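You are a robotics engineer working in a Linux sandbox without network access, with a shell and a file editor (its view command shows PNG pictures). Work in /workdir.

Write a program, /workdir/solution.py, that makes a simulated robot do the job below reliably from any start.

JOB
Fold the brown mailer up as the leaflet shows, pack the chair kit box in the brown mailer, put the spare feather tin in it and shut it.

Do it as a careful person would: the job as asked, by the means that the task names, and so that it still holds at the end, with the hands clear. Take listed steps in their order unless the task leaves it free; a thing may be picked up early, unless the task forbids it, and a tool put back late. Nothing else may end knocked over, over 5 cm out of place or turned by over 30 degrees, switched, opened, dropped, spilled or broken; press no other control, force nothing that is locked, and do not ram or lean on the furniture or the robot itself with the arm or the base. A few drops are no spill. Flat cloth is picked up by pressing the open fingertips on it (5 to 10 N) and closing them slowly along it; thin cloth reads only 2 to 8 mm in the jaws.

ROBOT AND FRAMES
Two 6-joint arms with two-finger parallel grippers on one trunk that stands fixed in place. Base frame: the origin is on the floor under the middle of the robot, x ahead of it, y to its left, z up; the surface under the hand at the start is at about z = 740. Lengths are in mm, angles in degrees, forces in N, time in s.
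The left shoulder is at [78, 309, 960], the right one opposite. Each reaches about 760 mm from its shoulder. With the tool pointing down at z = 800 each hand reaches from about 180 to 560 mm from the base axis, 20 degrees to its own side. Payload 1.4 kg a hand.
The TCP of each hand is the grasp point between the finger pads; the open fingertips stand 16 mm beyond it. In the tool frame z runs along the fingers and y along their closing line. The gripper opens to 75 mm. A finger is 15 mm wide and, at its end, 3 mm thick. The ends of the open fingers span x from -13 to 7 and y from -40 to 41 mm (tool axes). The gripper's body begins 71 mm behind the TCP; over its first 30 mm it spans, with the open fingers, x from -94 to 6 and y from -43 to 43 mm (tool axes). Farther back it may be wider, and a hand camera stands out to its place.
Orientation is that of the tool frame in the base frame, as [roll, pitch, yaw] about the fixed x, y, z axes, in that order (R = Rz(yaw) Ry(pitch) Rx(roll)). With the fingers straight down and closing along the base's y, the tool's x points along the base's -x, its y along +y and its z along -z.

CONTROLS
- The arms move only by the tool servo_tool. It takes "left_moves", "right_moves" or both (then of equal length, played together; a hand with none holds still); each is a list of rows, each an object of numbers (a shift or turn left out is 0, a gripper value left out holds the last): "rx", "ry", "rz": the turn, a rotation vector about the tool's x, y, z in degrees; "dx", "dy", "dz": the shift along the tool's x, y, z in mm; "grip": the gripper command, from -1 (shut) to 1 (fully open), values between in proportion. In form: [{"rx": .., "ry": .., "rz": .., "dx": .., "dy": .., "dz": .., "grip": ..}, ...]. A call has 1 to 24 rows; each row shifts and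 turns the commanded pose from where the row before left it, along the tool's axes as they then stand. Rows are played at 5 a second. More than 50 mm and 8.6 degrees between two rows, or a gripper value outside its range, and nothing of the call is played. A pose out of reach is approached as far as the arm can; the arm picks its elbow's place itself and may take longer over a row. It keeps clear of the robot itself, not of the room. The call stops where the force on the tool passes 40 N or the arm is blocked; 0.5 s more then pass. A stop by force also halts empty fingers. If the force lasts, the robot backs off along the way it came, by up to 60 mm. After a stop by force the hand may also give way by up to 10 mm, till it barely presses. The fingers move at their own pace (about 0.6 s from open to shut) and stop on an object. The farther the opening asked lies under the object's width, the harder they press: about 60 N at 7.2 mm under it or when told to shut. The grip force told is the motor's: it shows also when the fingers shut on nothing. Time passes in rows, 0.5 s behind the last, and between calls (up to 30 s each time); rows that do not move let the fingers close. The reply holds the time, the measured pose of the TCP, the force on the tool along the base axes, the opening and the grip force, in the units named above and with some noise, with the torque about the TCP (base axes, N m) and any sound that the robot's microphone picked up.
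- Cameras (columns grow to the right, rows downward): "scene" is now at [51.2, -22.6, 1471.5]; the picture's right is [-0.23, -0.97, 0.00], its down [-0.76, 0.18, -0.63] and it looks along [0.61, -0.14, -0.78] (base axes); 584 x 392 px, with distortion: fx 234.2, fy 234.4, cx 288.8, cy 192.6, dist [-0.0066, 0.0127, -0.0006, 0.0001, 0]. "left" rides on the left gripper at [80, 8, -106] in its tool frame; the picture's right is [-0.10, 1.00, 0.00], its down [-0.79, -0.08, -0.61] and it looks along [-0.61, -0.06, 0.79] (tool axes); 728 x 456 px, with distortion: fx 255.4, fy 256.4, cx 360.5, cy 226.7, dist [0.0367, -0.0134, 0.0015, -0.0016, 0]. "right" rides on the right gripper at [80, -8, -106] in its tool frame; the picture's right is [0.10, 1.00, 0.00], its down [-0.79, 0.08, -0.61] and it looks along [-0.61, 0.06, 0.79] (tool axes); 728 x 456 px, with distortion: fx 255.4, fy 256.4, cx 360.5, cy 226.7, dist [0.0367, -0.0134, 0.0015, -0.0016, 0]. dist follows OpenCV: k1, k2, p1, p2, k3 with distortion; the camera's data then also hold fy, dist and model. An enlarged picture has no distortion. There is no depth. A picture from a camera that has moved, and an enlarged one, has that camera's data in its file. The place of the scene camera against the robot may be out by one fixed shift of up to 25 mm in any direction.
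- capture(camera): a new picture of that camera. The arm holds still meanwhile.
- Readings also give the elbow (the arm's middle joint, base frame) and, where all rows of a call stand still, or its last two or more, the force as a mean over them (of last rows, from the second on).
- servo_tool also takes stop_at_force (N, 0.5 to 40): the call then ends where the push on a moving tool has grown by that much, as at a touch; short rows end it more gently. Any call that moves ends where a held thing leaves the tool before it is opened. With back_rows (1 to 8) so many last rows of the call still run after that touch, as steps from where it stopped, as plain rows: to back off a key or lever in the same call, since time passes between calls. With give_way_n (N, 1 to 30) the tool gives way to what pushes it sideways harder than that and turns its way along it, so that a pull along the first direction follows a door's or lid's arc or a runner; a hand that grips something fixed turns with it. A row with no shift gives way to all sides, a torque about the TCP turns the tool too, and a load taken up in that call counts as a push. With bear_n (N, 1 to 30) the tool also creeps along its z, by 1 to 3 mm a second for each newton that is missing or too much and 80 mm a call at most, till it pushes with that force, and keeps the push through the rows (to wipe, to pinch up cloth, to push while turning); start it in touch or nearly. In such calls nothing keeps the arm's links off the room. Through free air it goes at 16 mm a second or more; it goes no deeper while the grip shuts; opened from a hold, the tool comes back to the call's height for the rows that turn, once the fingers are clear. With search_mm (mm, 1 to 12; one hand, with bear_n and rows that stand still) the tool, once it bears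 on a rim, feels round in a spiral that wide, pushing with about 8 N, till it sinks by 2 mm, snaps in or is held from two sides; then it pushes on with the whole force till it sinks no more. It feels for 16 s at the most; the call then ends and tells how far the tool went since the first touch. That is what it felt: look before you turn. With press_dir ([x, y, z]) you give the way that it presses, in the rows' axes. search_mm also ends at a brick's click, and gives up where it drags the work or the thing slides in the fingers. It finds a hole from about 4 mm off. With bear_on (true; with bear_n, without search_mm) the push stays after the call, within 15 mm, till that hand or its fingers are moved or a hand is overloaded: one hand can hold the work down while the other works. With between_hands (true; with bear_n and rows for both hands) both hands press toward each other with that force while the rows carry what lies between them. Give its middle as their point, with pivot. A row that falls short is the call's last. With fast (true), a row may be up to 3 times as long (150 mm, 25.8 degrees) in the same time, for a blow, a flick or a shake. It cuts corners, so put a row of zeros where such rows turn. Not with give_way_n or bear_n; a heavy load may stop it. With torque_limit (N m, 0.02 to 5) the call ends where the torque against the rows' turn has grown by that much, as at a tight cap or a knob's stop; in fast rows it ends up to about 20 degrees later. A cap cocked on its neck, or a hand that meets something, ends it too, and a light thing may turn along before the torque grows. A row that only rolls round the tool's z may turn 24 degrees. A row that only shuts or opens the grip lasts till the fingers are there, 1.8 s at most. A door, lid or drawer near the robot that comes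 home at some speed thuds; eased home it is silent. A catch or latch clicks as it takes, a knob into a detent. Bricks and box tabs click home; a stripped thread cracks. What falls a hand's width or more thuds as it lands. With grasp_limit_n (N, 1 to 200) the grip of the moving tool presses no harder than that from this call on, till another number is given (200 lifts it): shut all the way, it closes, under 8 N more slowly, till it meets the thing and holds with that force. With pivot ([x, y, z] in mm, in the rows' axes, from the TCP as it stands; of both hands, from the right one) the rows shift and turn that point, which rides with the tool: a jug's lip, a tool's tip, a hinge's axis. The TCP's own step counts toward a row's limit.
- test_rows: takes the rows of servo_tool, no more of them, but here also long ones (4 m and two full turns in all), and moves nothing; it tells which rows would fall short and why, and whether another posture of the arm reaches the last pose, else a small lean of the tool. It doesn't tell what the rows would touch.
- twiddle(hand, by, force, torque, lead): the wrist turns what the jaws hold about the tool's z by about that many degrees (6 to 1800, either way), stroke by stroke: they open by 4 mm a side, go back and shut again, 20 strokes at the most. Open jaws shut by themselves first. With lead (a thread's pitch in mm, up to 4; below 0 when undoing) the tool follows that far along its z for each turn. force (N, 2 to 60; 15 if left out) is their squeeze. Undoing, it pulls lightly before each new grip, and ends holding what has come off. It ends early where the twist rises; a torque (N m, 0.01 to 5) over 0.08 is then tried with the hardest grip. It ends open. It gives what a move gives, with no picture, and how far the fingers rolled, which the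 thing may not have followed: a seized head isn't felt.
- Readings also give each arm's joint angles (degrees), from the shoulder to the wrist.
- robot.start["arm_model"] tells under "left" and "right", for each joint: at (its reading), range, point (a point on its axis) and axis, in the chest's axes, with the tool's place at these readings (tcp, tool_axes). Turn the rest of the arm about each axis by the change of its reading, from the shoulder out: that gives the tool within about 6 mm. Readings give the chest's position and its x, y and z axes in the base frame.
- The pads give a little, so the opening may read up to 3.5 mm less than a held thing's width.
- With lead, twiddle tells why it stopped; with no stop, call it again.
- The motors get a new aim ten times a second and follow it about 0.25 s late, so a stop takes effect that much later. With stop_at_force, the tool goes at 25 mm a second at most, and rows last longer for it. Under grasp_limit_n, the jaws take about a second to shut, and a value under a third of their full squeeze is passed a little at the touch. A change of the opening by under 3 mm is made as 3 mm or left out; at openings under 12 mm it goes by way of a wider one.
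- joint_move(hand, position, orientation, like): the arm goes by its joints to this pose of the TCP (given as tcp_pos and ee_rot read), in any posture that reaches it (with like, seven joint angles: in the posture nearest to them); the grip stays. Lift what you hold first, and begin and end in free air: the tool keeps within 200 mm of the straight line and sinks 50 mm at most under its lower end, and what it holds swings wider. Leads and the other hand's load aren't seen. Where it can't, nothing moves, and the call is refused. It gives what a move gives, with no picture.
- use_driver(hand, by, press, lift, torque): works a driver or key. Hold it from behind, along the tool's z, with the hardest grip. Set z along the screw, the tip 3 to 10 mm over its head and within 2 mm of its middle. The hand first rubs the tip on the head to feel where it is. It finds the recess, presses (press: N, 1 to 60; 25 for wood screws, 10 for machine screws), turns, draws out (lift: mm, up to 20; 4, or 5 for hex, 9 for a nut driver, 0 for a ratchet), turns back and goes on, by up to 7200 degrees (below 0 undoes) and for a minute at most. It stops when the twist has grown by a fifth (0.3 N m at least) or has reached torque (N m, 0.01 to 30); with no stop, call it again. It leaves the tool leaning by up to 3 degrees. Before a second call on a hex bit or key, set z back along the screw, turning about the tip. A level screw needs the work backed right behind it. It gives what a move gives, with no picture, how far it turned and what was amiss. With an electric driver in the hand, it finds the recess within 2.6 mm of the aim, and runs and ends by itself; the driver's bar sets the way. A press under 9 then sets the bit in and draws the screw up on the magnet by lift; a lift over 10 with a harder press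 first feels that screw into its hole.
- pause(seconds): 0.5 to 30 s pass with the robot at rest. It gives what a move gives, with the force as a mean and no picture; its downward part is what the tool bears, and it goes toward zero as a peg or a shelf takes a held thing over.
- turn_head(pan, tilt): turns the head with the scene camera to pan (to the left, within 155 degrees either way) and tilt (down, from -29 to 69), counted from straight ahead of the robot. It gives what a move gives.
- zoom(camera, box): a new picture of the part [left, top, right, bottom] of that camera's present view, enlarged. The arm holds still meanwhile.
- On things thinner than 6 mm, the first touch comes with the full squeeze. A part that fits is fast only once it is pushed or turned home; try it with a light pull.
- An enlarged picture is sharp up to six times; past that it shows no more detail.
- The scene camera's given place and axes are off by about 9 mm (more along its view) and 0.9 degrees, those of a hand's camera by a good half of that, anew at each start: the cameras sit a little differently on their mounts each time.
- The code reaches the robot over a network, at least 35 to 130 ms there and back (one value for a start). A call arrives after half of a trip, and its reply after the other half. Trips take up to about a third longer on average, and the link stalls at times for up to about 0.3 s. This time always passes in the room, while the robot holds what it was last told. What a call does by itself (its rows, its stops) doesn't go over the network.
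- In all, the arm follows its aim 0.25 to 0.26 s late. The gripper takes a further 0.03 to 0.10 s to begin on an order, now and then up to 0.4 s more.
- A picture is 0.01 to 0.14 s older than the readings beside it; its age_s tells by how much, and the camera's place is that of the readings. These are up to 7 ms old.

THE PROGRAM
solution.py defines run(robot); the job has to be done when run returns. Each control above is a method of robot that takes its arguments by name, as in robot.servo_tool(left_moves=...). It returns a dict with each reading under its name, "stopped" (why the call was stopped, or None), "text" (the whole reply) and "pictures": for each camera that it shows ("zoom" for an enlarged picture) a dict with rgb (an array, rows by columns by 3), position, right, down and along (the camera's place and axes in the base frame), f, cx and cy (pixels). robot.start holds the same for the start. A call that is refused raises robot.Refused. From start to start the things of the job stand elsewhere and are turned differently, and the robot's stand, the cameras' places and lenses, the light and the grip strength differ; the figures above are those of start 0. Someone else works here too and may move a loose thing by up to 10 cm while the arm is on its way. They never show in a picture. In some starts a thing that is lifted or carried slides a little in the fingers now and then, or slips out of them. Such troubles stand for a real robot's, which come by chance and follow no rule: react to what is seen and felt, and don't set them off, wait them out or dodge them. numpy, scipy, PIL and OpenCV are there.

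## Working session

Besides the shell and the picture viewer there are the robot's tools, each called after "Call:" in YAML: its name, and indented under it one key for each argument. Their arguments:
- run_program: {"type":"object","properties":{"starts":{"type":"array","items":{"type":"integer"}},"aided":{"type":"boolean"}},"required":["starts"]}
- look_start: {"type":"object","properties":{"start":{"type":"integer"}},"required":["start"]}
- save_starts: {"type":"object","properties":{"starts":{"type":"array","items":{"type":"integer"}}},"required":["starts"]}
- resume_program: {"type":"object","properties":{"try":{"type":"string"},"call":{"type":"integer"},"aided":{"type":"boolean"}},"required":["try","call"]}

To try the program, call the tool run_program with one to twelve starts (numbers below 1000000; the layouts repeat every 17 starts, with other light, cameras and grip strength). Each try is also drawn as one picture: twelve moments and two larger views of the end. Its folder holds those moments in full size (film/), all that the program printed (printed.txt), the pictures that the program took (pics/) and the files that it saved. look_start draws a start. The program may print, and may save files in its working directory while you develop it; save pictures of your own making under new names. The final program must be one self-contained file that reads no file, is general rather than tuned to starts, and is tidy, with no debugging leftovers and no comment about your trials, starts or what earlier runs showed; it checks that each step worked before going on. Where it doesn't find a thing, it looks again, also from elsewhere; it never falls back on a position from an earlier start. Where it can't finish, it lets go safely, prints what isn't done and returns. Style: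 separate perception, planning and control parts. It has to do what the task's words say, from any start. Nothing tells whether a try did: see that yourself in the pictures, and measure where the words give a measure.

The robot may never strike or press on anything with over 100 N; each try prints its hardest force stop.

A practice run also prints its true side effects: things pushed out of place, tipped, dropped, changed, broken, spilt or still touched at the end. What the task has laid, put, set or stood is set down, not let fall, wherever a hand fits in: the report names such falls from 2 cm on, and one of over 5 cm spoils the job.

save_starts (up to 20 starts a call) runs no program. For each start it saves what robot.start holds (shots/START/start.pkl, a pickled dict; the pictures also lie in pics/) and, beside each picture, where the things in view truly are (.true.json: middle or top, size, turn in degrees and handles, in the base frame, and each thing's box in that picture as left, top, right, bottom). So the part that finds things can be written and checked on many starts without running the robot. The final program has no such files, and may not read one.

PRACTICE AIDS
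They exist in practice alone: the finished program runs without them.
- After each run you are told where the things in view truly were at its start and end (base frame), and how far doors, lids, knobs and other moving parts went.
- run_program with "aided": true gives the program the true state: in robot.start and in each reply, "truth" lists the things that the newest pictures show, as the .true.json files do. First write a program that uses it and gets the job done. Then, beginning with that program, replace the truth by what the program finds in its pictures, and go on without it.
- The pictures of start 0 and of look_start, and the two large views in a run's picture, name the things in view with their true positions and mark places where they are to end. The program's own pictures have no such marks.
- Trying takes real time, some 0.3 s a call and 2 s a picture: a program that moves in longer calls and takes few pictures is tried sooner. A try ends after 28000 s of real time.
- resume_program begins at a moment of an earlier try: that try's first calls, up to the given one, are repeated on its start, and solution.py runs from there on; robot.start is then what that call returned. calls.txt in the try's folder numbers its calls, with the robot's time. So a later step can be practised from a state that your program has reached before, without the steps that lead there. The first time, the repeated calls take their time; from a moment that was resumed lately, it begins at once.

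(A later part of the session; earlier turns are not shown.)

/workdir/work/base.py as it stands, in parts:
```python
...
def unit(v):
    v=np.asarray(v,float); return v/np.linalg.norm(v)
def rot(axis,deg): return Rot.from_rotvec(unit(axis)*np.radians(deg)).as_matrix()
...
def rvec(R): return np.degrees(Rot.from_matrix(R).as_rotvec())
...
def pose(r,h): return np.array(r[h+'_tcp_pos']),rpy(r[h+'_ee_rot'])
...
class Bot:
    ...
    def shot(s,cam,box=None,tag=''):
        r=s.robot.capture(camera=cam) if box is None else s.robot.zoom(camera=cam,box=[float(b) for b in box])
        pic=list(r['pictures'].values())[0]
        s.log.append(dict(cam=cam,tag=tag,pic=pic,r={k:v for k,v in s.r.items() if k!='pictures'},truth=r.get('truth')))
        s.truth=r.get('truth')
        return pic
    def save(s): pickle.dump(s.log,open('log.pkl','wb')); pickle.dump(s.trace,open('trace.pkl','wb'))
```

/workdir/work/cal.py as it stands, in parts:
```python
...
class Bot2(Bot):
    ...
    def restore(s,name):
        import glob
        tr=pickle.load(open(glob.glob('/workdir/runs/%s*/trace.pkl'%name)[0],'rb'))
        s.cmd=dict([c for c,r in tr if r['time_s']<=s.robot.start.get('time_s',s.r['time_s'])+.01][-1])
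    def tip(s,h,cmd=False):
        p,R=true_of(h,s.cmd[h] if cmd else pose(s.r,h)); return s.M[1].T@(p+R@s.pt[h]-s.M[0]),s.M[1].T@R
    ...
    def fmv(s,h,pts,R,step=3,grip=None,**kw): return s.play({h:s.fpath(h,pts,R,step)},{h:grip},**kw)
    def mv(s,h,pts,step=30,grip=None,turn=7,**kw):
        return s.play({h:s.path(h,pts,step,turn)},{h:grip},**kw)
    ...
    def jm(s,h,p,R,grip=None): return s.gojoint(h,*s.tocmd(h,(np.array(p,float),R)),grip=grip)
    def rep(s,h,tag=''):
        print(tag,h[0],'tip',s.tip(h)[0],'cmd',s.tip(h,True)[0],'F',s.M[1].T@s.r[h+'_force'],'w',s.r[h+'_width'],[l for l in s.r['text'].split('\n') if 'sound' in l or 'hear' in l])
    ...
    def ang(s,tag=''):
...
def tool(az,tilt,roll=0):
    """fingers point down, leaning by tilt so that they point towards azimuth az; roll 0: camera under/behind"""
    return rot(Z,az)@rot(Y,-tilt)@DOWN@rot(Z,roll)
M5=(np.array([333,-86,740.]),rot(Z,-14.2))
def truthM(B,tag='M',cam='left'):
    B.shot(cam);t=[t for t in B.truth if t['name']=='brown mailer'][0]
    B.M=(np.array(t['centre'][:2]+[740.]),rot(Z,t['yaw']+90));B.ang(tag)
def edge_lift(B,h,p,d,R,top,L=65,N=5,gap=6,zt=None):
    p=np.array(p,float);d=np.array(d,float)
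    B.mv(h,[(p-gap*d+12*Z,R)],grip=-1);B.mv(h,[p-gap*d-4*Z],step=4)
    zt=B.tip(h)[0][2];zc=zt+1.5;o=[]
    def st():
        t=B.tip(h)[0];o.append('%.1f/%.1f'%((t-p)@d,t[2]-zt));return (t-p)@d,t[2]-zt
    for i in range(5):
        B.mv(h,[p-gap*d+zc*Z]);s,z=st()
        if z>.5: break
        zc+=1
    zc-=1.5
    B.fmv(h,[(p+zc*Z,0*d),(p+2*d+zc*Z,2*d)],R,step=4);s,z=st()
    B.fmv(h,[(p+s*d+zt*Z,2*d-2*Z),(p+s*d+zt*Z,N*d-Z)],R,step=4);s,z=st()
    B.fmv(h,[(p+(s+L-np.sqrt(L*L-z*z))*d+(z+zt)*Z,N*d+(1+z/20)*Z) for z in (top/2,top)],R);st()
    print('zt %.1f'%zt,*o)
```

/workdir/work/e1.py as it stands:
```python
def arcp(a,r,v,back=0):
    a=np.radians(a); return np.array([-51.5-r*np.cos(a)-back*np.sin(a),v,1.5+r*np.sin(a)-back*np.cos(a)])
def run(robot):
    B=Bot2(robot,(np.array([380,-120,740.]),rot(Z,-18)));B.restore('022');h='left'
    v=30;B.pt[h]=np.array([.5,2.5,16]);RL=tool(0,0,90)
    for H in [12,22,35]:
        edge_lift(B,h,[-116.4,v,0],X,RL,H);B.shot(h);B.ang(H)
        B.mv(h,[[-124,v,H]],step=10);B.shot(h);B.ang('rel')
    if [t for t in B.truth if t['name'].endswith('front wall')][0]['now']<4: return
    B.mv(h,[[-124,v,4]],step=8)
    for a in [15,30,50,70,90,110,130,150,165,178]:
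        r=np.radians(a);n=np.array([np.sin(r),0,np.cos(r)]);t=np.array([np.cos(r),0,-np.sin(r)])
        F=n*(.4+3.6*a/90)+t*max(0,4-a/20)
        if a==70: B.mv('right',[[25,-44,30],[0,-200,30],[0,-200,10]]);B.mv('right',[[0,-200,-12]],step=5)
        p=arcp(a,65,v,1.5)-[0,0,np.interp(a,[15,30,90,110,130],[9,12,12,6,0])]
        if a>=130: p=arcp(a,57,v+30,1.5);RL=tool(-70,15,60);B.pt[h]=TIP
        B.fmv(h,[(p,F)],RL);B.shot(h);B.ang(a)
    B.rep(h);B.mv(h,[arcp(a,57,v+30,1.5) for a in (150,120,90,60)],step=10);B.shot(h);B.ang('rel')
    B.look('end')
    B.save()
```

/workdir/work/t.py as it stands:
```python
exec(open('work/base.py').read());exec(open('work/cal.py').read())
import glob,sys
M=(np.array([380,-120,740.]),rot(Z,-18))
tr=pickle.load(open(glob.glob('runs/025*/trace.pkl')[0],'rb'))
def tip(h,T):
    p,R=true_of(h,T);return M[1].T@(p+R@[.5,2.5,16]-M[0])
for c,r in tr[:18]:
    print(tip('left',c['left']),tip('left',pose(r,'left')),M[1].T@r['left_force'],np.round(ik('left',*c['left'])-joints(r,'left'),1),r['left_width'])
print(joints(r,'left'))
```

```bash
cd /workdir; sed -i 's/025/024/' work/t.py; python3 work/t.py
```

```text
[-122.4   30.    12. ] [-126.9   32.7    2.7] [-3.4  3.6  0.4] [-0.2 -0.7 -1.2  1.2  0.1  0. ] 0.0
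[-122.4   30.    -3. ] [-127.1   32.    -1.5] [-3.1  2.3  5.8] [-0.2  0.5 -0.6 -0.6  0.  -0.1] 0.0
[-95.2  24.6   4.1] [-123.9   34.1   -0.9] [-2.4 -1.9  4.8] [-1.  -0.1 -1.3 -4.1  2.  -0.8] 0.0
[-96.8  24.5   4. ] [-124.1   34.    -0.9] [-1.9 -0.4  3.6] [-0.8 -0.2 -1.1 -4.2  2.1 -0.7] 0.0
[-96.7  22.5  23.2] [-112.4   28.1    4.8] [ 0.4 -1.8 -2.5] [-0.6 -1.8 -1.4  0.1  1.  -0.6] 0.0
[-124.   30.   12.] [-126.    30.1    0.3] [ 2.3 -2.2 -0.4] [-0.1 -1.7 -0.2  1.2  0.2  0.1] 0.0
[-122.4   30.    12. ] [-128.2   30.6    1.8] [-6.1  5.3  2.2] [-0.4 -0.6 -1.4  1.6  0.3  0.1] 0.0
[-122.4   30.    -3. ] [-127.5   30.7   -1.5] [-1.8  1.6  6.2] [-0.3  0.6 -0.7 -0.4  0.4  0.1] 0.0
[-95.2  24.6   4. ] [-125.1   31.6   -1.1] [-6.1  2.8  4.8] [-1.3 -0.4 -0.7 -4.6  2.2 -0.9] 0.0
[-98.   24.5   4. ] [-125.1   31.3   -0.9] [-1.6 -0.8  3.6] [-1.  -0.7 -0.2 -4.7  2.2 -0.7] 0.0
[-94.6  22.4  34.5] [-101.7   23.1   18.6] [-2.9  2.4 -0.5] [-0.5 -1.6 -1.2  1.4  0.6 -0.1] 0.0
[-124.   30.   22.] [-129.    32.     8.9] [ 4.5 -3.7 -1.7] [-0.1 -1.6 -0.6  1.1  0.5  0.2] 0.0
[-122.4   30.    12. ] [-127.9   31.     2.5] [-4.8  5.2  2.5] [-0.3 -0.5 -1.6  1.7  0.3  0.1] 0.0
[-122.4   30.    -3. ] [-127.6   30.7   -1.4] [-3.6  2.4  7.6] [-0.3  0.5 -0.5 -0.6  0.3  0.1] 0.0
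[-95.2  24.6   4.1] [-124.6   31.8   -1.2] [-6.   2.7  4.3] [-1.2 -0.3 -0.9 -4.3  2.2 -0.7] 0.0
[-97.4  24.5   4.1] [-124.7   31.4   -1.1] [-2.3 -1.3  4.6] [-1.  -0.6 -0.3 -4.5  2.2 -0.6] 0.0
[-87.2  22.4  49.7] [-92.9  22.8  34. ] [-0.   0.1 -0.8] [-0.2 -1.4 -1.3  1.7  0.8  0.1] 0.0
[-124.   30.   35.] [-128.8   31.6   23. ] [2.2 0.2 1.5] [-0.1 -1.2 -0.9  1.1  0.7  0.3] 0.0
[ 65.1  42.6  92.   39.4  90.3 -44. ]
```

View /workdir/runs/025_start5/pics/103_left.png

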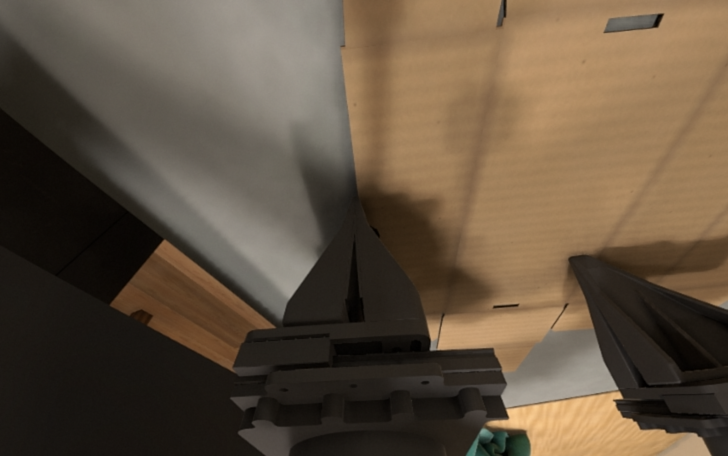

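```bash
cd /workdir; cat > work/t.py <<'E'
exec(open('work/base.py').read());exec(open('work/cal.py').read())
import glob,sys
tr=pickle.load(open(glob.glob('runs/022*/trace.pkl')[0],'rb'))
for i,(c,r) in enumerate(tr):
    p,R=pose(r,'left');print(i,r['time_s'],c['left'][0]-p,rvec(c['left'][1]@R.T),'%.0f'%np.linalg.norm(c['left'][0]-p),end=' | ' if i%2==0 else '\n')
E
python3 work/t.py
```

```text
0 39.2 [-0.2  0.6 -1.9] [0.4 0.1 0. ] 2 | 1 40.1 [ 0.2  0.4 -0.2] [ 0.  -0.1 -0.2] 0
2 41.7 [ 0.3  1.2 -2.6] [ 0.1 -0.  -0.1] 3 | 3 46.3 [ 32.  -19.2  14. ] [-5.  -6.7  0.8] 40
4 47.9 [ 4.1 -1.5  4.2] [-0.7 -1.  -0.2] 6 | 5 51.7 [ 1.9 -0.3  4. ] [-0.5 -0.2  0. ] 4
6 53.4 [ 0.9 -2.1 -1.4] [-0.2  0.1 -0.3] 3 | 7 55.0 [ 0.4  0.1 -2.5] [-0.1  0.2 -0.3] 3
8 57.8 [18.5 -8.9  4.5] [-2.3 -3.4  0.2] 21 | 9 59.5 [18.2 -8.8 11.7] [-2.7 -3.6  0.4] 23
10 62.8 [ 2.7 -0.5  4. ] [-0.5 -0.4  0.2] 5 | 11 64.1 [ 2.   1.4 -1. ] [0.2 0.  0.2] 3
12 65.8 [ 1.3  1.5 -2.5] [0.2 0.  0.3] 3 | 13 68.8 [19.5 -7.4  5.5] [-2.3 -3.3  0.3] 22
14 70.4 [19.3 -7.6 12.9] [-2.5 -3.5  0.2] 24 | 15 73.7 [ 2.2 -1.9  4.1] [-0.3 -0.1  0.1] 5
16 74.5 [-0.5 -1.5 -2.7] [ 0.3  0.3 -0.2] 3 | 17 76.2 [-0.3 -0.9 -2.4] [ 0.3  0.3 -0.2] 3
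18 80.8 [ 35.7 -22.3  15. ] [-5.5 -7.   0.5] 45 | 19 82.4 [ 35.5 -22.1  26.8] [-5.6 -7.1  0.5] 50
20 86.2 [ 6.6 -3.2 16.1] [-1.1 -0.9  0.2] 18 | 21 87.3 [ 6.5 -2.3 13.5] [-0.8 -1.   0.2] 15
22 88.9 [ 5.  -2.2 -2.4] [-0.4 -0.7  0.1] 6 | 23 91.7 [15.7 -9.5  8. ] [-2.3 -3.   0.7] 20
24 93.4 [16.1 -9.7 19. ] [-2.5 -3.3  0.6] 27 | 25 96.8 [ 4.7 -5.2 14.2] [-1.2 -0.6  0.2] 16
26 97.6 [ 2.4 -3.1  7.8] [-0.1 -0.3  0.2] 9 | 27 99.2 [ 3.4 -4.  -2.4] [-0.7 -0.1  0.3] 6
28 103.8 [ 33.5 -20.4  20.4] [-5.4 -6.4  1.2] 44 | 29 105.5 [ 31.9 -21.6  30.5] [-5.7 -6.7  1. ] 49
30 109.3 [ 4.9 -4.  14.2] [-1.3 -0.5  0.2] 16 | 31 110.5 [ 4.4 -1.6  9.5] [-0.4 -0.5  0.2] 11
32 112.1 [ 3.8 -1.1 -1.9] [-0.4 -0.4  0.2] 4 | 33 115.1 [ 27.  -14.2   8.9] [-4.  -4.9  0.8] 32
34 116.3 [ 18.6 -10.4  19.1] [-2.7 -3.6  0.6] 29 | 35 119.7 [ 5.4 -4.1 15.6] [-0.9 -0.7  0.5] 17
```

```bash
cd /workdir
python3 - <<'E'
s=open('work/e1.py').read()
s=s.replace("h='left'\n","h='left'\n    B.cmd[h]=pose(B.r,h);B.cmd[h][0][2]+=3\n",1).replace("['now']<4: return","['now']<4: return B.save()")
open('work/e1.py','w').write(s)
E
cat work/base.py work/cal.py work/e1.py > solution.py
```

```text
(no output)
```

Call:
resume_program:
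  try: "022_start5"
  call: 70
  aided: true

```text
start 5: the program ran to its end; ended at 159 s after 28 calls; force stops 0; side effects: mailer is still touched; picture: runs/026_start5/film.png
truly, at the start (base frame, mm): brown mailer middle [333.0, -86.0, 741.0], turned -104.0 degrees; chair kit box middle [415.0, 236.0, 751.0], turned 153.0 degrees; brown mailer inside top [337.0, -87.0, 743.0], turned -104.0 degrees; spare feather tin middle [224.0, 109.0, 749.0], turned 68.0 degrees; brown mailer front wall middle [252.0, -66.0, 741.0], turned to 0.0 degrees (shut 90.0, open 0.0); brown mailer back wall middle [415.0, -107.0, 741.0], turned to -0.0 degrees (shut 90.0, open 0.0); brown mailer left inner wall middle [384.0, 114.0, 741.0], turned to -0.0 degrees (shut 90.0, open 0.0); brown mailer right outer wall middle [300.0, -218.0, 741.0], turned to -0.0 degrees (shut 90.0, open 0.0); brown mailer right front ear middle [223.0, -185.0, 741.0], turned to -0.0 degrees (shut 90.0, open 0.0); brown mailer right back ear middle [383.0, -225.0, 741.0], turned to 0.0 degrees (shut 90.0, open 0.0); brown mailer left wall top middle [375.0, 81.0, 741.0], turned to -0.0 degrees (shut 90.0, open 0.0); brown mailer right wall top middle [291.0, -253.0, 741.0], turned to -0.0 degrees (shut 90.0, open 0.0); brown mailer left outer wall middle [366.0, 46.0, 741.0], turned to -0.0 degrees (shut 90.0, open 0.0); brown mailer left front ear middle [283.0, 53.0, 741.0], turned to -0.0 degrees (shut 90.0, open 0.0); brown mailer left back ear middle [443.0, 13.0, 741.0], turned to 0.0 degrees (shut 90.0, open 0.0); brown mailer lid middle [495.0, -127.0, 741.0], turned to -0.0 degrees (shut 90.0, open 0.0)
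truly, at the end (base frame, mm): brown mailer middle [381.0, -119.0, 741.0], turned -108.0 degrees; brown mailer inside top [384.0, -121.0, 743.0], turned -108.0 degrees; spare feather tin middle [224.0, 109.0, 749.0], turned 68.0 degrees; brown mailer front wall middle [301.0, -94.0, 742.0], turned to -0.0 degrees (shut 90.0, open 0.0); brown mailer back wall middle [461.0, -145.0, 742.0], turned to 0.1 degrees (shut 90.0, open 0.0); brown mailer right back ear middle [422.0, -261.0, 742.0], turned to 0.1 degrees (shut 90.0, open 0.0); brown mailer right outer wall middle [339.0, -249.0, 742.0], turned to 0.0 degrees (shut 90.0, open 0.0); brown mailer left front ear middle [339.0, 22.0, 742.0], turned to 0.0 degrees (shut 90.0, open 0.0); brown mailer right wall top middle [328.0, -283.0, 742.0], turned to -0.0 degrees (shut 90.0, open 0.0); brown mailer lid middle [539.0, -170.0, 742.0], turned to -0.1 degrees (shut 90.0, open 0.0); brown mailer right front ear middle [265.0, -211.0, 742.0], turned to 0.0 degrees (shut 90.0, open 0.0); brown mailer right lid wing middle [504.0, -280.0, 742.0], turned to 0.0 degrees (shut 90.0, open 0.0); brown mailer right inner wall middle [318.0, -316.0, 742.0], turned to -0.0 degrees (shut 90.0, open 0.0); brown mailer left back ear middle [497.0, -28.0, 742.0], turned to 0.0 degrees (shut 90.0, open 0.0); brown mailer left outer wall middle [422.0, 10.0, 742.0], turned to 0.1 degrees (shut 90.0, open 0.0); brown mailer left wall top middle [433.0, 44.0, 742.0], turned to -0.0 degrees (shut 90.0, open 0.0)
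truly, parts that move: brown mailer front wall turns from 90 (shut) to 0 (open) degrees: 0 at the start, 0 to 0 on the way, -0 at the end; brown mailer back wall turns from 90 (shut) to 0 (open) degrees: -0 at the start, -0 to 0.1 on the way, 0.1 at the end; brown mailer left inner wall turns from 90 (shut) to 0 (open) degrees: -0 at the start, -0 to -0 on the way, -0 at the end; brown mailer right outer wall turns from 90 (shut) to 0 (open) degrees: -0 at the start, -0 to -0 on the way, 0 at the end; brown mailer right front ear turns from 90 (shut) to 0 (open) degrees: -0 at the start, -0 to -0 on the way, 0 at the end; brown mailer right back ear turns from 90 (shut) to 0 (open) degrees: 0 at the start, 0 to 0.1 on the way, 0.1 at the end; brown mailer left wall top turns from 90 (shut) to 0 (open) degrees: -0 at the start, -0 to -0 on the way, -0 at the end; brown mailer right wall top turns from 90 (shut) to 0 (open) degrees: -0 at the start, -0 to -0 on the way, -0 at the end
zt -0.6 -3.8/1.2 11.3/3.1 33.7/5.1 62.6/26.9
12 M[380.0, -120.0, 741.0] -108.0 t0
rel M[380.0, -120.0, 741.0] -108.0 t0
zt -0.9 -5.8/0.9 2.9/2.5 3.8/2.4 34.2/35.6
22 M[380.0, -120.0, 741.0] -108.0 t0
rel M[380.0, -120.0, 741.0] -108.0 t0
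  >> left hand out of reach, approached as far as the arm can: row 16 (row 16: the arm would meet the other arm; short by 3.0 mm and 0.0 degrees)
zt -0.5 -5.1/0.3 -5.6/0.7 13.0/5.5 36.1/6.4 66.7/34.8
35 M[381.0, -119.0, 741.0] -108.0 t0
rel M[381.0, -119.0, 741.0] -108.0 t0
```

```bash
cd /workdir; python3 - <<'E'
s=open('work/cal.py').read()
s=s[:s.index('def edge_lift')]+'''def edge_lift(B,h,p,d,R,top,L=65,N=5,gap=5,zt=None):
    p=np.array(p,float);d=np.array(d,float)
    B.mv(h,[(p-gap*d+12*Z,R)],grip=-1);B.mv(h,[p-gap*d-4*Z],step=4)
    zt=B.tip(h)[0][2];o=[]
    def st():
        t=B.tip(h)[0];o.append('%.1f/%.1f'%((t-p)@d,t[2]-zt));return (t-p)@d,t[2]-zt
    st()
    B.mv(h,[p+(zt-1.5)*Z,p+16*d+(zt-1)*Z],step=4);s,z=st()
    B.fmv(h,[(p+s*d+zt*Z,N*d-Z)],R,step=4);s,z=st()
    B.fmv(h,[(p+(s+L-np.sqrt(L*L-z*z))*d+(z+zt)*Z,N*d+(1+z/20)*Z) for z in (top/2,top)],R);st()
    print('zt %.1f'%zt,*o)
'''
open('work/cal.py','w').write(s)
E
cat work/base.py work/cal.py work/e1.py > solution.py
```

```text
(no output)
```

Call:
resume_program:
  try: "022_start5"
  call: 70
  aided: true

```text
start 5: the program ran to its end; ended at 152 s after 24 calls; force stops 0; side effects: mailer is still touched; picture: runs/027_start5/film.png
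truly, at the start (base frame, mm): brown mailer middle [333.0, -86.0, 741.0], turned -104.0 degrees; chair kit box middle [415.0, 236.0, 751.0], turned 153.0 degrees; brown mailer inside top [337.0, -87.0, 743.0], turned -104.0 degrees; spare feather tin middle [224.0, 109.0, 749.0], turned 68.0 degrees; brown mailer front wall middle [252.0, -66.0, 741.0], turned to 0.0 degrees (shut 90.0, open 0.0); brown mailer back wall middle [415.0, -107.0, 741.0], turned to -0.0 degrees (shut 90.0, open 0.0); brown mailer left inner wall middle [384.0, 114.0, 741.0], turned to -0.0 degrees (shut 90.0, open 0.0); brown mailer right outer wall middle [300.0, -218.0, 741.0], turned to -0.0 degrees (shut 90.0, open 0.0); brown mailer right front ear middle [223.0, -185.0, 741.0], turned to -0.0 degrees (shut 90.0, open 0.0); brown mailer right back ear middle [383.0, -225.0, 741.0], turned to 0.0 degrees (shut 90.0, open 0.0); brown mailer left wall top middle [375.0, 81.0, 741.0], turned to -0.0 degrees (shut 90.0, open 0.0); brown mailer right wall top middle [291.0, -253.0, 741.0], turned to -0.0 degrees (shut 90.0, open 0.0); brown mailer left outer wall middle [366.0, 46.0, 741.0], turned to -0.0 degrees (shut 90.0, open 0.0); brown mailer left front ear middle [283.0, 53.0, 741.0], turned to -0.0 degrees (shut 90.0, open 0.0); brown mailer left back ear middle [443.0, 13.0, 741.0], turned to 0.0 degrees (shut 90.0, open 0.0); brown mailer lid middle [495.0, -127.0, 741.0], turned to -0.0 degrees (shut 90.0, open 0.0)
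truly, at the end (base frame, mm): brown mailer middle [382.0, -119.0, 741.0], turned -108.0 degrees; brown mailer inside top [385.0, -121.0, 743.0], turned -108.0 degrees; spare feather tin middle [224.0, 109.0, 749.0], turned 68.0 degrees; brown mailer back wall middle [461.0, -146.0, 742.0], turned to 0.1 degrees (shut 90.0, open 0.0); brown mailer front wall middle [302.0, -93.0, 742.0], turned to 0.6 degrees (shut 90.0, open 0.0); brown mailer right back ear middle [422.0, -262.0, 742.0], turned to 0.1 degrees (shut 90.0, open 0.0); brown mailer right outer wall middle [339.0, -249.0, 742.0], turned to 0.0 degrees (shut 90.0, open 0.0); brown mailer left front ear middle [341.0, 23.0, 742.0], turned to 0.0 degrees (shut 90.0, open 0.0); brown mailer right wall top middle [328.0, -283.0, 742.0], turned to -0.0 degrees (shut 90.0, open 0.0); brown mailer lid middle [540.0, -171.0, 742.0], turned to -0.1 degrees (shut 90.0, open 0.0); brown mailer right front ear middle [265.0, -210.0, 742.0], turned to 0.0 degrees (shut 90.0, open 0.0); brown mailer right lid wing middle [503.0, -281.0, 742.0], turned to 0.0 degrees (shut 90.0, open 0.0); brown mailer right inner wall middle [317.0, -316.0, 742.0], turned to -0.0 degrees (shut 90.0, open 0.0); brown mailer left back ear middle [498.0, -29.0, 742.0], turned to 0.0 degrees (shut 90.0, open 0.0); brown mailer left outer wall middle [424.0, 10.0, 742.0], turned to 0.1 degrees (shut 90.0, open 0.0); brown mailer left wall top middle [435.0, 44.0, 742.0], turned to -0.0 degrees (shut 90.0, open 0.0)
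truly, parts that move: brown mailer front wall turns from 90 (shut) to 0 (open) degrees: 0 at the start, 0 to 0.6 on the way, 0.6 at the end; brown mailer back wall turns from 90 (shut) to 0 (open) degrees: -0 at the start, -0 to 0.1 on the way, 0.1 at the end; brown mailer left inner wall turns from 90 (shut) to 0 (open) degrees: -0 at the start, -0 to -0 on the way, -0 at the end; brown mailer right outer wall turns from 90 (shut) to 0 (open) degrees: -0 at the start, -0 to -0 on the way, 0 at the end; brown mailer right front ear turns from 90 (shut) to 0 (open) degrees: -0 at the start, -0 to -0 on the way, 0 at the end; brown mailer right back ear turns from 90 (shut) to 0 (open) degrees: 0 at the start, 0 to 0.1 on the way, 0.1 at the end; brown mailer left wall top turns from 90 (shut) to 0 (open) degrees: -0 at the start, -0 to -0 on the way, -0 at the end; brown mailer right wall top turns from 90 (shut) to 0 (open) degrees: -0 at the start, -0 to -0 on the way, -0 at the end
zt -0.5 -2.4/0.0 3.0/1.0 4.0/1.9 26.9/23.8
12 M[381.0, -120.0, 741.0] -108.0 t0
rel M[381.0, -120.0, 741.0] -108.0 t0
zt -0.7 -3.4/0.0 3.6/0.8 4.0/1.0 32.6/33.9
22 M[381.0, -120.0, 741.0] -108.0 t0
rel M[381.0, -120.0, 741.0] -108.0 t0
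zt -0.3 -3.0/0.0 4.0/1.4 4.5/1.7 41.5/49.3
35 M[381.0, -119.0, 741.0] -108.0 t0 fw=1
rel M[382.0, -119.0, 741.0] -108.0 t0 fw=1
```

```bash
cd /workdir; cat > work/e1.py <<'E'
def now(B,n,cam='left'):
    B.shot(cam);return [t for t in B.truth if t['name'].endswith(n)][0]['now']
def run(robot):
    B=Bot2(robot,(np.array([367,-124,740.]),rot(Z,-13.5)));B.restore('021');h='left'
    B.mv('right',[[35,-40,-30]],step=5);B.rep('right')
    p=np.array([-116.4,35,0]);d=X
    for tilt,N,w in [(0,5,0),(3,5,60),(3,7,60),(0,7,0),(6,7,40)]:
        B.pt[h]=np.array([.5,-w/2 if w else 2.5,16]);R=tool(0,tilt,90);o=[]
        def st():
            t=B.tip(h)[0];return (t-p)@d,t[2]-zt
        B.mv(h,[(p-5*d+12*Z,R)],grip=w/37.5-1);B.mv(h,[p-5*d-4*Z],step=4);zt=B.tip(h)[0][2]
        B.mv(h,[p+(zt-2.5)*Z,p+16*d+(zt-2)*Z],step=4);s,z=st();o.append('%.1f/%.1f'%(s,z))
        B.fmv(h,[(p+s*d+zt*Z,N*d-3*Z)],R,step=4);s,z=st();o.append('%.1f/%.1f |'%(s,z))
        for k in [1,4,7,10,13,16]:
            B.fmv(h,[(p+s*d+(zt+k)*Z,N*d)],R,step=3);a=now(B,'front wall');s1,z=st();o.append('%.1f:%.1f'%(z,65*np.sin(np.radians(a))))
            if s1-s>6 or z>9: break
        print(tilt,N,w,'zt %.1f'%zt,*o)
        B.mv(h,[[-124,35,10],[-124,35,20],[-105,35,20],[-105,35,-2],[-105,35,20]],step=10);truthM(B)
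    B.save()
E
cat work/base.py work/cal.py work/e1.py > solution.py
```

```text
(no output)
```

Call:
resume_program:
  try: "021_start5"
  call: 27
  aided: true

```text
start 5: the program ran to its end; ended at 113 s after 81 calls; force stops 0; side effects: mailer is still touched; picture: runs/028_start5/film.png
truly, at the start (base frame, mm): brown mailer middle [333.0, -86.0, 741.0], turned -104.0 degrees; chair kit box middle [415.0, 236.0, 751.0], turned 153.0 degrees; brown mailer inside top [337.0, -87.0, 743.0], turned -104.0 degrees; spare feather tin middle [224.0, 109.0, 749.0], turned 68.0 degrees; brown mailer front wall middle [252.0, -66.0, 741.0], turned to 0.0 degrees (shut 90.0, open 0.0); brown mailer back wall middle [415.0, -107.0, 741.0], turned to -0.0 degrees (shut 90.0, open 0.0); brown mailer left inner wall middle [384.0, 114.0, 741.0], turned to -0.0 degrees (shut 90.0, open 0.0); brown mailer right outer wall middle [300.0, -218.0, 741.0], turned to -0.0 degrees (shut 90.0, open 0.0); brown mailer right front ear middle [223.0, -185.0, 741.0], turned to -0.0 degrees (shut 90.0, open 0.0); brown mailer right back ear middle [383.0, -225.0, 741.0], turned to 0.0 degrees (shut 90.0, open 0.0); brown mailer left wall top middle [375.0, 81.0, 741.0], turned to -0.0 degrees (shut 90.0, open 0.0); brown mailer right wall top middle [291.0, -253.0, 741.0], turned to -0.0 degrees (shut 90.0, open 0.0); brown mailer left outer wall middle [366.0, 46.0, 741.0], turned to -0.0 degrees (shut 90.0, open 0.0); brown mailer left front ear middle [283.0, 53.0, 741.0], turned to -0.0 degrees (shut 90.0, open 0.0); brown mailer left back ear middle [443.0, 13.0, 741.0], turned to 0.0 degrees (shut 90.0, open 0.0); brown mailer lid middle [495.0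, -127.0, 741.0], turned to -0.0 degrees (shut 90.0, open 0.0)
truly, at the end (base frame, mm): brown mailer middle [373.0, -121.0, 741.0], turned -105.0 degrees; brown mailer inside top [377.0, -122.0, 743.0], turned -105.0 degrees; spare feather tin middle [224.0, 109.0, 749.0], turned 68.0 degrees; brown mailer front wall middle [292.0, -99.0, 742.0], turned to -0.0 degrees (shut 90.0, open 0.0); brown mailer back wall middle [454.0, -143.0, 742.0], turned to 0.2 degrees (shut 90.0, open 0.0); brown mailer right back ear middle [421.0, -261.0, 742.0], turned to 0.1 degrees (shut 90.0, open 0.0); brown mailer left front ear middle [325.0, 19.0, 742.0], turned to 0.0 degrees (shut 90.0, open 0.0); brown mailer right outer wall middle [338.0, -252.0, 742.0], turned to 0.0 degrees (shut 90.0, open 0.0); brown mailer right wall top middle [328.0, -287.0, 742.0], turned to -0.0 degrees (shut 90.0, open 0.0); brown mailer lid middle [534.0, -164.0, 742.0], turned to -0.1 degrees (shut 90.0, open 0.0); brown mailer left outer wall middle [409.0, 10.0, 742.0], turned to 0.1 degrees (shut 90.0, open 0.0); brown mailer right front ear middle [262.0, -218.0, 742.0], turned to 0.0 degrees (shut 90.0, open 0.0); brown mailer right lid wing middle [503.0, -276.0, 742.0], turned to 0.0 degrees (shut 90.0, open 0.0); brown mailer right inner wall middle [319.0, -321.0, 742.0], turned to -0.0 degrees (shut 90.0, open 0.0); brown mailer left wall top middle [418.0, 45.0, 742.0], turned to -0.0 degrees (shut 90.0, open 0.0); brown mailer left back ear middle [485.0, -24.0, 742.0], turned to 0.0 degrees (shut 90.0, open 0.0)
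truly, parts that move: brown mailer front wall turns from 90 (shut) to 0 (open) degrees: 0 at the start, 0 to 6.7 on the way, -0 at the end; brown mailer back wall turns from 90 (shut) to 0 (open) degrees: -0 at the start, -0 to 0.6 on the way, 0.2 at the end; brown mailer left inner wall turns from 90 (shut) to 0 (open) degrees: -0 at the start, -0 to -0 on the way, -0 at the end; brown mailer right outer wall turns from 90 (shut) to 0 (open) degrees: -0 at the start, -0 to 0.1 on the way, 0 at the end; brown mailer right front ear turns from 90 (shut) to 0 (open) degrees: -0 at the start, -0 to -0 on the way, 0 at the end; brown mailer right back ear turns from 90 (shut) to 0 (open) degrees: 0 at the start, 0 to 0.1 on the way, 0.1 at the end; brown mailer left wall top turns from 90 (shut) to 0 (open) degrees: -0 at the start, -0 to -0 on the way, -0 at the end; brown mailer right wall top turns from 90 (shut) to 0 (open) degrees: -0 at the start, -0 to -0 on the way, -0 at the end
 r tip [ 36.  -38.4   0.3] cmd [ 35. -40. -30.] F [-4.9 -5.7 19.1] w 0.0 []
0 5 0 zt -1.0 3.1/-0.3 3.6/-0.1 | 1.4:0.8 2.1:1.4 3.6:2.8 6.0:4.8 15.4:0.8
M M[368.0, -124.0, 741.0] -103.0 t0
3 5 60 zt -0.9 2.6/1.7 3.1/0.5 | 1.1:0.3 2.1:1.4 3.3:2.4 6.0:4.6 8.0:0.8
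M M[369.0, -123.0, 741.0] -103.0 t0
3 7 60 zt -0.9 2.0/1.8 3.4/0.3 | 2.4:2.0 3.1:2.0 4.5:3.4 7.0:5.2 19.5:0.8
M M[371.0, -122.0, 741.0] -104.0 t0 fw=1
0 7 0 zt -1.2 2.1/0.0 2.9/0.4 | 1.8:1.4 3.9:3.4 5.1:4.5 7.2:6.1 9.7:7.6
M M[372.0, -122.0, 741.0] -105.0 t0
6 7 40 zt -0.7 1.9/-0.0 3.1/0.6 | 2.1:1.0 4.2:2.8 6.1:4.6 7.9:5.9 14.5:0.3
M M[373.0, -121.0, 741.0] -105.0 t0
```

```bash
cd /workdir
cut -c1-130 runs/013*/printed.txt | tail -14; cut -c1-130 runs/015*/printed.txt
```

```text
 l tip [-25.2 234.3   2.7] cmd [-31.6 211.7   8.6] F [-2.8  5.1  3.2] w 20.9 []
 l tip [-25.1 233.8   6. ] cmd [-30.2 210.6  18.5] F [-0.4  5.9 -2.1] w 20.9 []
8 M[333.0, -86.0, 741.0] -104.0 t0 liw=1 lwt=1 low=1
 l tip [-26.1 226.4  17.1] cmd [-30.1 209.6  26.5] F [ 1.3  4.8 -0.4] w 20.9 []
16 M[333.0, -86.0, 741.0] -104.0 t0 liw=5 lwt=5 low=6
 l tip [-26.2 224.   24.7] cmd [-30.  207.6  34.6] F [ 0.5  4.7 -0.2] w 20.9 []
24 M[333.0, -86.0, 741.0] -104.0 t0 liw=7 lwt=7 low=7
 l tip [-26.5 220.8  33.3] cmd [-29.8 204.6  42.7] F [-0.3  4.7 -0.9] w 20.9 []
32 M[333.0, -86.0, 741.0] -104.0 t0 liw=10 lwt=10 low=8
 l tip [-26.4 215.5  43.1] cmd [-29.6 200.7  52.9] F [0.1 3.7 0.6] w 20.5 []
42 M[333.0, -86.0, 741.0] -104.0 t0 liw=13 lwt=14 low=10
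 l tip [-26.9 204.8  58. ] cmd [-29.3 193.7  66.1] F [ 0.1  4.  -0.1] w 20.5 []
55 M[333.0, -86.0, 741.0] -104.0 t0 liw=14 lwt=22 low=13
 l tip [-14.3 148.8  50.7] cmd [-15.  147.   51.3] F [-0.1  1.   0.3] w 0.0 []
120 M[331.0, -127.0, 741.0] -106.0 t0 liw=97 lwt=19 low=10 lbe=0
30s M[332.0, -126.0, 741.0] -105.0 t0 liw=98 lwt=19 low=10 lbe=0
rel M[332.0, -126.0, 741.0] -105.0 t0 liw=60 lwt=12 low=6 lbe=0
rel3 M[332.0, -126.0, 741.0] -105.0 t0 liw=60 lwt=12 low=6
 l tip [-14.4 138.1  38.8] cmd [-15.  133.7  40.1] F [2.7 1.1 0.6] w 0.0 []
140 M[332.0, -126.0, 741.0] -105.0 t0 liw=117 low=8 lwt=23
 l tip [-14.4 132.2  26.1] cmd [-15. 128.  25.] F [-0.2  3.3  2.4] w 0.0 []
25 M[332.0, -126.0, 741.0] -105.0 t0 liw=133 low=6 lwt=23
 l tip [-14.2 130.8  13.2] cmd [-15. 128.  12.] F [-3.2  1.6  2.5] w 0.0 []
12 M[332.0, -126.0, 741.0] -105.0 t0 liw=147 lwt=23
 l tip [-14.3 130.1   6.8] cmd [-15. 128.   4.] F [-1.   1.7  2.8] w 0.0 []
4 M[332.0, -126.0, 741.0] -105.0 t0 liw=154 lwt=25
rel M[332.0, -126.0, 741.0] -105.0 t0 liw=82 lwt=12 low=4
```

```bash
cd /workdir
python3 - <<'E'
s=open('work/cal.py').read()
s=s[:s.index('def edge_lift')]+'''def edge_catch(B,h,p,d,R,N=6,gap=5,grip=-1):
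    p=np.array(p,float);d=unit(d)
    B.mv(h,[(p-gap*d+12*Z,R)],grip=grip);B.mv(h,[p-gap*d-4*Z],step=4)
    zt=B.tip(h)[0][2];o=[]
    def st():
        t=B.tip(h)[0];o.append('%.1f/%.1f'%((t-p)@d,t[2]-zt));return t
    st()
    B.mv(h,[p+(zt-2.5)*Z,p+14*d+(zt-2)*Z],step=4);t=st();t[2]=zt
    B.fmv(h,[(t,N*d-3*Z)],R,step=4);t=st()
    print('zt %.1f'%zt,*o);return t
def sync(B,h):
    B.cmd[h]=pose(B.r,h)
'''
open('work/cal.py','w').write(s)
E
cat > work/e1.py <<'E'
def about(p,c,a): return c+rot(Y,-a)@(np.array(p,float)-c)
def run(robot):
    B=Bot2(robot,M5);h='right'
    B.jm('left',[-80,10,70],tool(-90,15,-90),grip=-1)
    B.mv('left',[[-80,10,12]]);B.mv('left',[[-80,10,-22]],step=5);B.rep('left')
    d=unit([-.944,.329,0]);R=tool(-19,0,0);B.pt[h]=np.array([6,0,16.]);p=np.array([203.2,-110,0])
    B.jm(h,p+[5,0,70],R,grip=-1)
    t=edge_catch(B,h,p,d,R);c=np.array([-51.5,0,1.5])
    for a in [2,5,10,16,24,34]:
        F=d*max(2,6-a/6)+Z*1.2
        B.fmv(h,[(about(t,c,a),F)],R,step=5);B.rep(h);B.shot(h);B.ang(a)
    B.mv(h,[about(t,c,a)+[6,0,-5] for a in (30,20,10,4)],step=15);B.shot(h);B.ang('rel')
    B.save()
E
cat work/base.py work/cal.py work/e1.py > solution.py
```

```text
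(no output)
```

Call:
run_program:
  starts: [5]
  aided: true

```text
start 5: the program ran to its end; ended at 27 s after 22 calls; force stops 0; side effects: none; picture: runs/029_start5/film.png
truly, at the start (base frame, mm): brown mailer middle [333.0, -86.0, 741.0], turned -104.0 degrees; chair kit box middle [415.0, 236.0, 751.0], turned 153.0 degrees; brown mailer inside top [337.0, -87.0, 743.0], turned -104.0 degrees; spare feather tin middle [224.0, 109.0, 749.0], turned 68.0 degrees; brown mailer front wall middle [252.0, -66.0, 741.0], turned to 0.0 degrees (shut 90.0, open 0.0); brown mailer back wall middle [415.0, -107.0, 741.0], turned to -0.0 degrees (shut 90.0, open 0.0); brown mailer left inner wall middle [384.0, 114.0, 741.0], turned to -0.0 degrees (shut 90.0, open 0.0); brown mailer right outer wall middle [300.0, -218.0, 741.0], turned to -0.0 degrees (shut 90.0, open 0.0); brown mailer right front ear middle [223.0, -185.0, 741.0], turned to -0.0 degrees (shut 90.0, open 0.0); brown mailer right back ear middle [383.0, -225.0, 741.0], turned to 0.0 degrees (shut 90.0, open 0.0); brown mailer left wall top middle [375.0, 81.0, 741.0], turned to -0.0 degrees (shut 90.0, open 0.0); brown mailer right wall top middle [291.0, -253.0, 741.0], turned to -0.0 degrees (shut 90.0, open 0.0); brown mailer left outer wall middle [366.0, 46.0, 741.0], turned to -0.0 degrees (shut 90.0, open 0.0); brown mailer left front ear middle [283.0, 53.0, 741.0], turned to -0.0 degrees (shut 90.0, open 0.0); brown mailer left back ear middle [443.0, 13.0, 741.0], turned to 0.0 degrees (shut 90.0, open 0.0); brown mailer lid middle [495.0, -127.0, 741.0], turned to -0.0 degrees (shut 90.0, open 0.0)
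truly, at the end (base frame, mm): brown mailer middle [308.0, -60.0, 741.0], turned -108.0 degrees; chair kit box middle [415.0, 236.0, 751.0], turned 153.0 degrees; brown mailer inside top [311.0, -61.0, 743.0], turned -108.0 degrees; spare feather tin middle [224.0, 109.0, 749.0], turned 68.0 degrees; brown mailer right lid wing middle [429.0, -222.0, 742.0], turned to 0.0 degrees (shut 90.0, open 0.0); brown mailer tuck flap middle [540.0, -137.0, 742.0], turned to 0.0 degrees (shut 90.0, open 0.0); brown mailer lid middle [466.0, -112.0, 742.0], turned to -0.0 degrees (shut 90.0, open 0.0); brown mailer left outer wall middle [350.0, 69.0, 742.0], turned to 0.0 degrees (shut 90.0, open 0.0); brown mailer left front ear middle [268.0, 82.0, 742.0], turned to 0.1 degrees (shut 90.0, open 0.0); brown mailer left wall top middle [362.0, 103.0, 742.0], turned to 0.0 degrees (shut 90.0, open 0.0); brown mailer front wall middle [228.0, -34.0, 741.0], turned to 0.0 degrees (shut 90.0, open 0.0); brown mailer right back ear middle [347.0, -202.0, 742.0], turned to 0.0 degrees (shut 90.0, open 0.0); brown mailer left back ear middle [425.0, 30.0, 742.0], turned to 0.0 degrees (shut 90.0, open 0.0); brown mailer left inner wall middle [373.0, 136.0, 742.0], turned to 0.0 degrees (shut 90.0, open 0.0); brown mailer back wall middle [387.0, -86.0, 742.0], turned to 0.0 degrees (shut 90.0, open 0.0); brown mailer left lid wing middle [502.0, -2.0, 742.0], turned to 0.0 degrees (shut 90.0, open 0.0)
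truly, parts that move: brown mailer front wall turns from 90 (shut) to 0 (open) degrees: 0 at the start, 0 to 0 on the way, 0 at the end; brown mailer back wall turns from 90 (shut) to 0 (open) degrees: -0 at the start, -0 to -0 on the way, 0 at the end; brown mailer left inner wall turns from 90 (shut) to 0 (open) degrees: -0 at the start, -0 to -0 on the way, 0 at the end; brown mailer right outer wall turns from 90 (shut) to 0 (open) degrees: -0 at the start, -0 to -0 on the way, 0 at the end; brown mailer right front ear turns from 90 (shut) to 0 (open) degrees: -0 at the start, -0 to -0 on the way, -0 at the end; brown mailer right back ear turns from 90 (shut) to 0 (open) degrees: 0 at the start, 0 to 0 on the way, 0 at the end; brown mailer left wall top turns from 90 (shut) to 0 (open) degrees: -0 at the start, -0 to -0 on the way, 0 at the end; brown mailer right wall top turns from 90 (shut) to 0 (open) degrees: -0 at the start, -0 to -0 on the way, -0 at the end
  >> left hand out of reach, approached as far as the arm can: row 7 (row 7: the arm would meet the other arm; short by 25.0 mm and 2.0 degrees)
  >> left hand out of reach, approached as far as the arm can: row 1 (row 1: the arm would meet the other arm; short by 28.0 mm and 0.0 degrees)
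  >> left hand out of reach, approached as far as the arm can: row 1 (row 1: the arm would meet the other arm; short by 5.0 mm and 0.0 degrees)
 l tip [-47.8  95.9 109.3] cmd [-80.  10. -22.] F [-0.4  0.5 -0.2] w 0.0 []
zt 0.4 -6.2/0.0 2.4/0.3 12.0/-0.8
 r tip [ 165.5 -103.9    4.2] cmd [ 164.  -100.5    6.7] F [ 6.5  1.3 -2.2] w 0.0 []
2 M[308.0, -60.0, 741.0] -108.0 t0
 r tip [ 165.8 -102.9   18.2] cmd [ 166.4 -100.7   20.1] F [ 0.7 -1.3 -0.2] w 0.0 []
5 M[308.0, -60.0, 741.0] -108.0 t0
 r tip [ 168.3 -102.9   39.8] cmd [ 168.7 -101.2   42.1] F [-2.7 -1.5 -0.5] w 0.0 []
10 M[308.0, -60.0, 741.0] -108.0 t0
 r tip [ 168.8 -102.    66.1] cmd [ 168.5 -102.    68. ] F [2.9 0.4 0.1] w 0.0 []
16 M[308.0, -60.0, 741.0] -108.0 t0
 r tip [ 163.6 -104.    97.9] cmd [ 163.6 -103.3  101.1] F [-0.9 -1.  -0.7] w 0.0 []
24 M[308.0, -60.0, 741.0] -108.0 t0
 r tip [ 143.9 -104.2  136.4] cmd [ 143.5 -103.5  138.6] F [7.3 2.6 0.5] w 0.0 []
34 M[308.0, -60.0, 741.0] -108.0 t0
rel M[308.0, -60.0, 741.0] -108.0 t0
```

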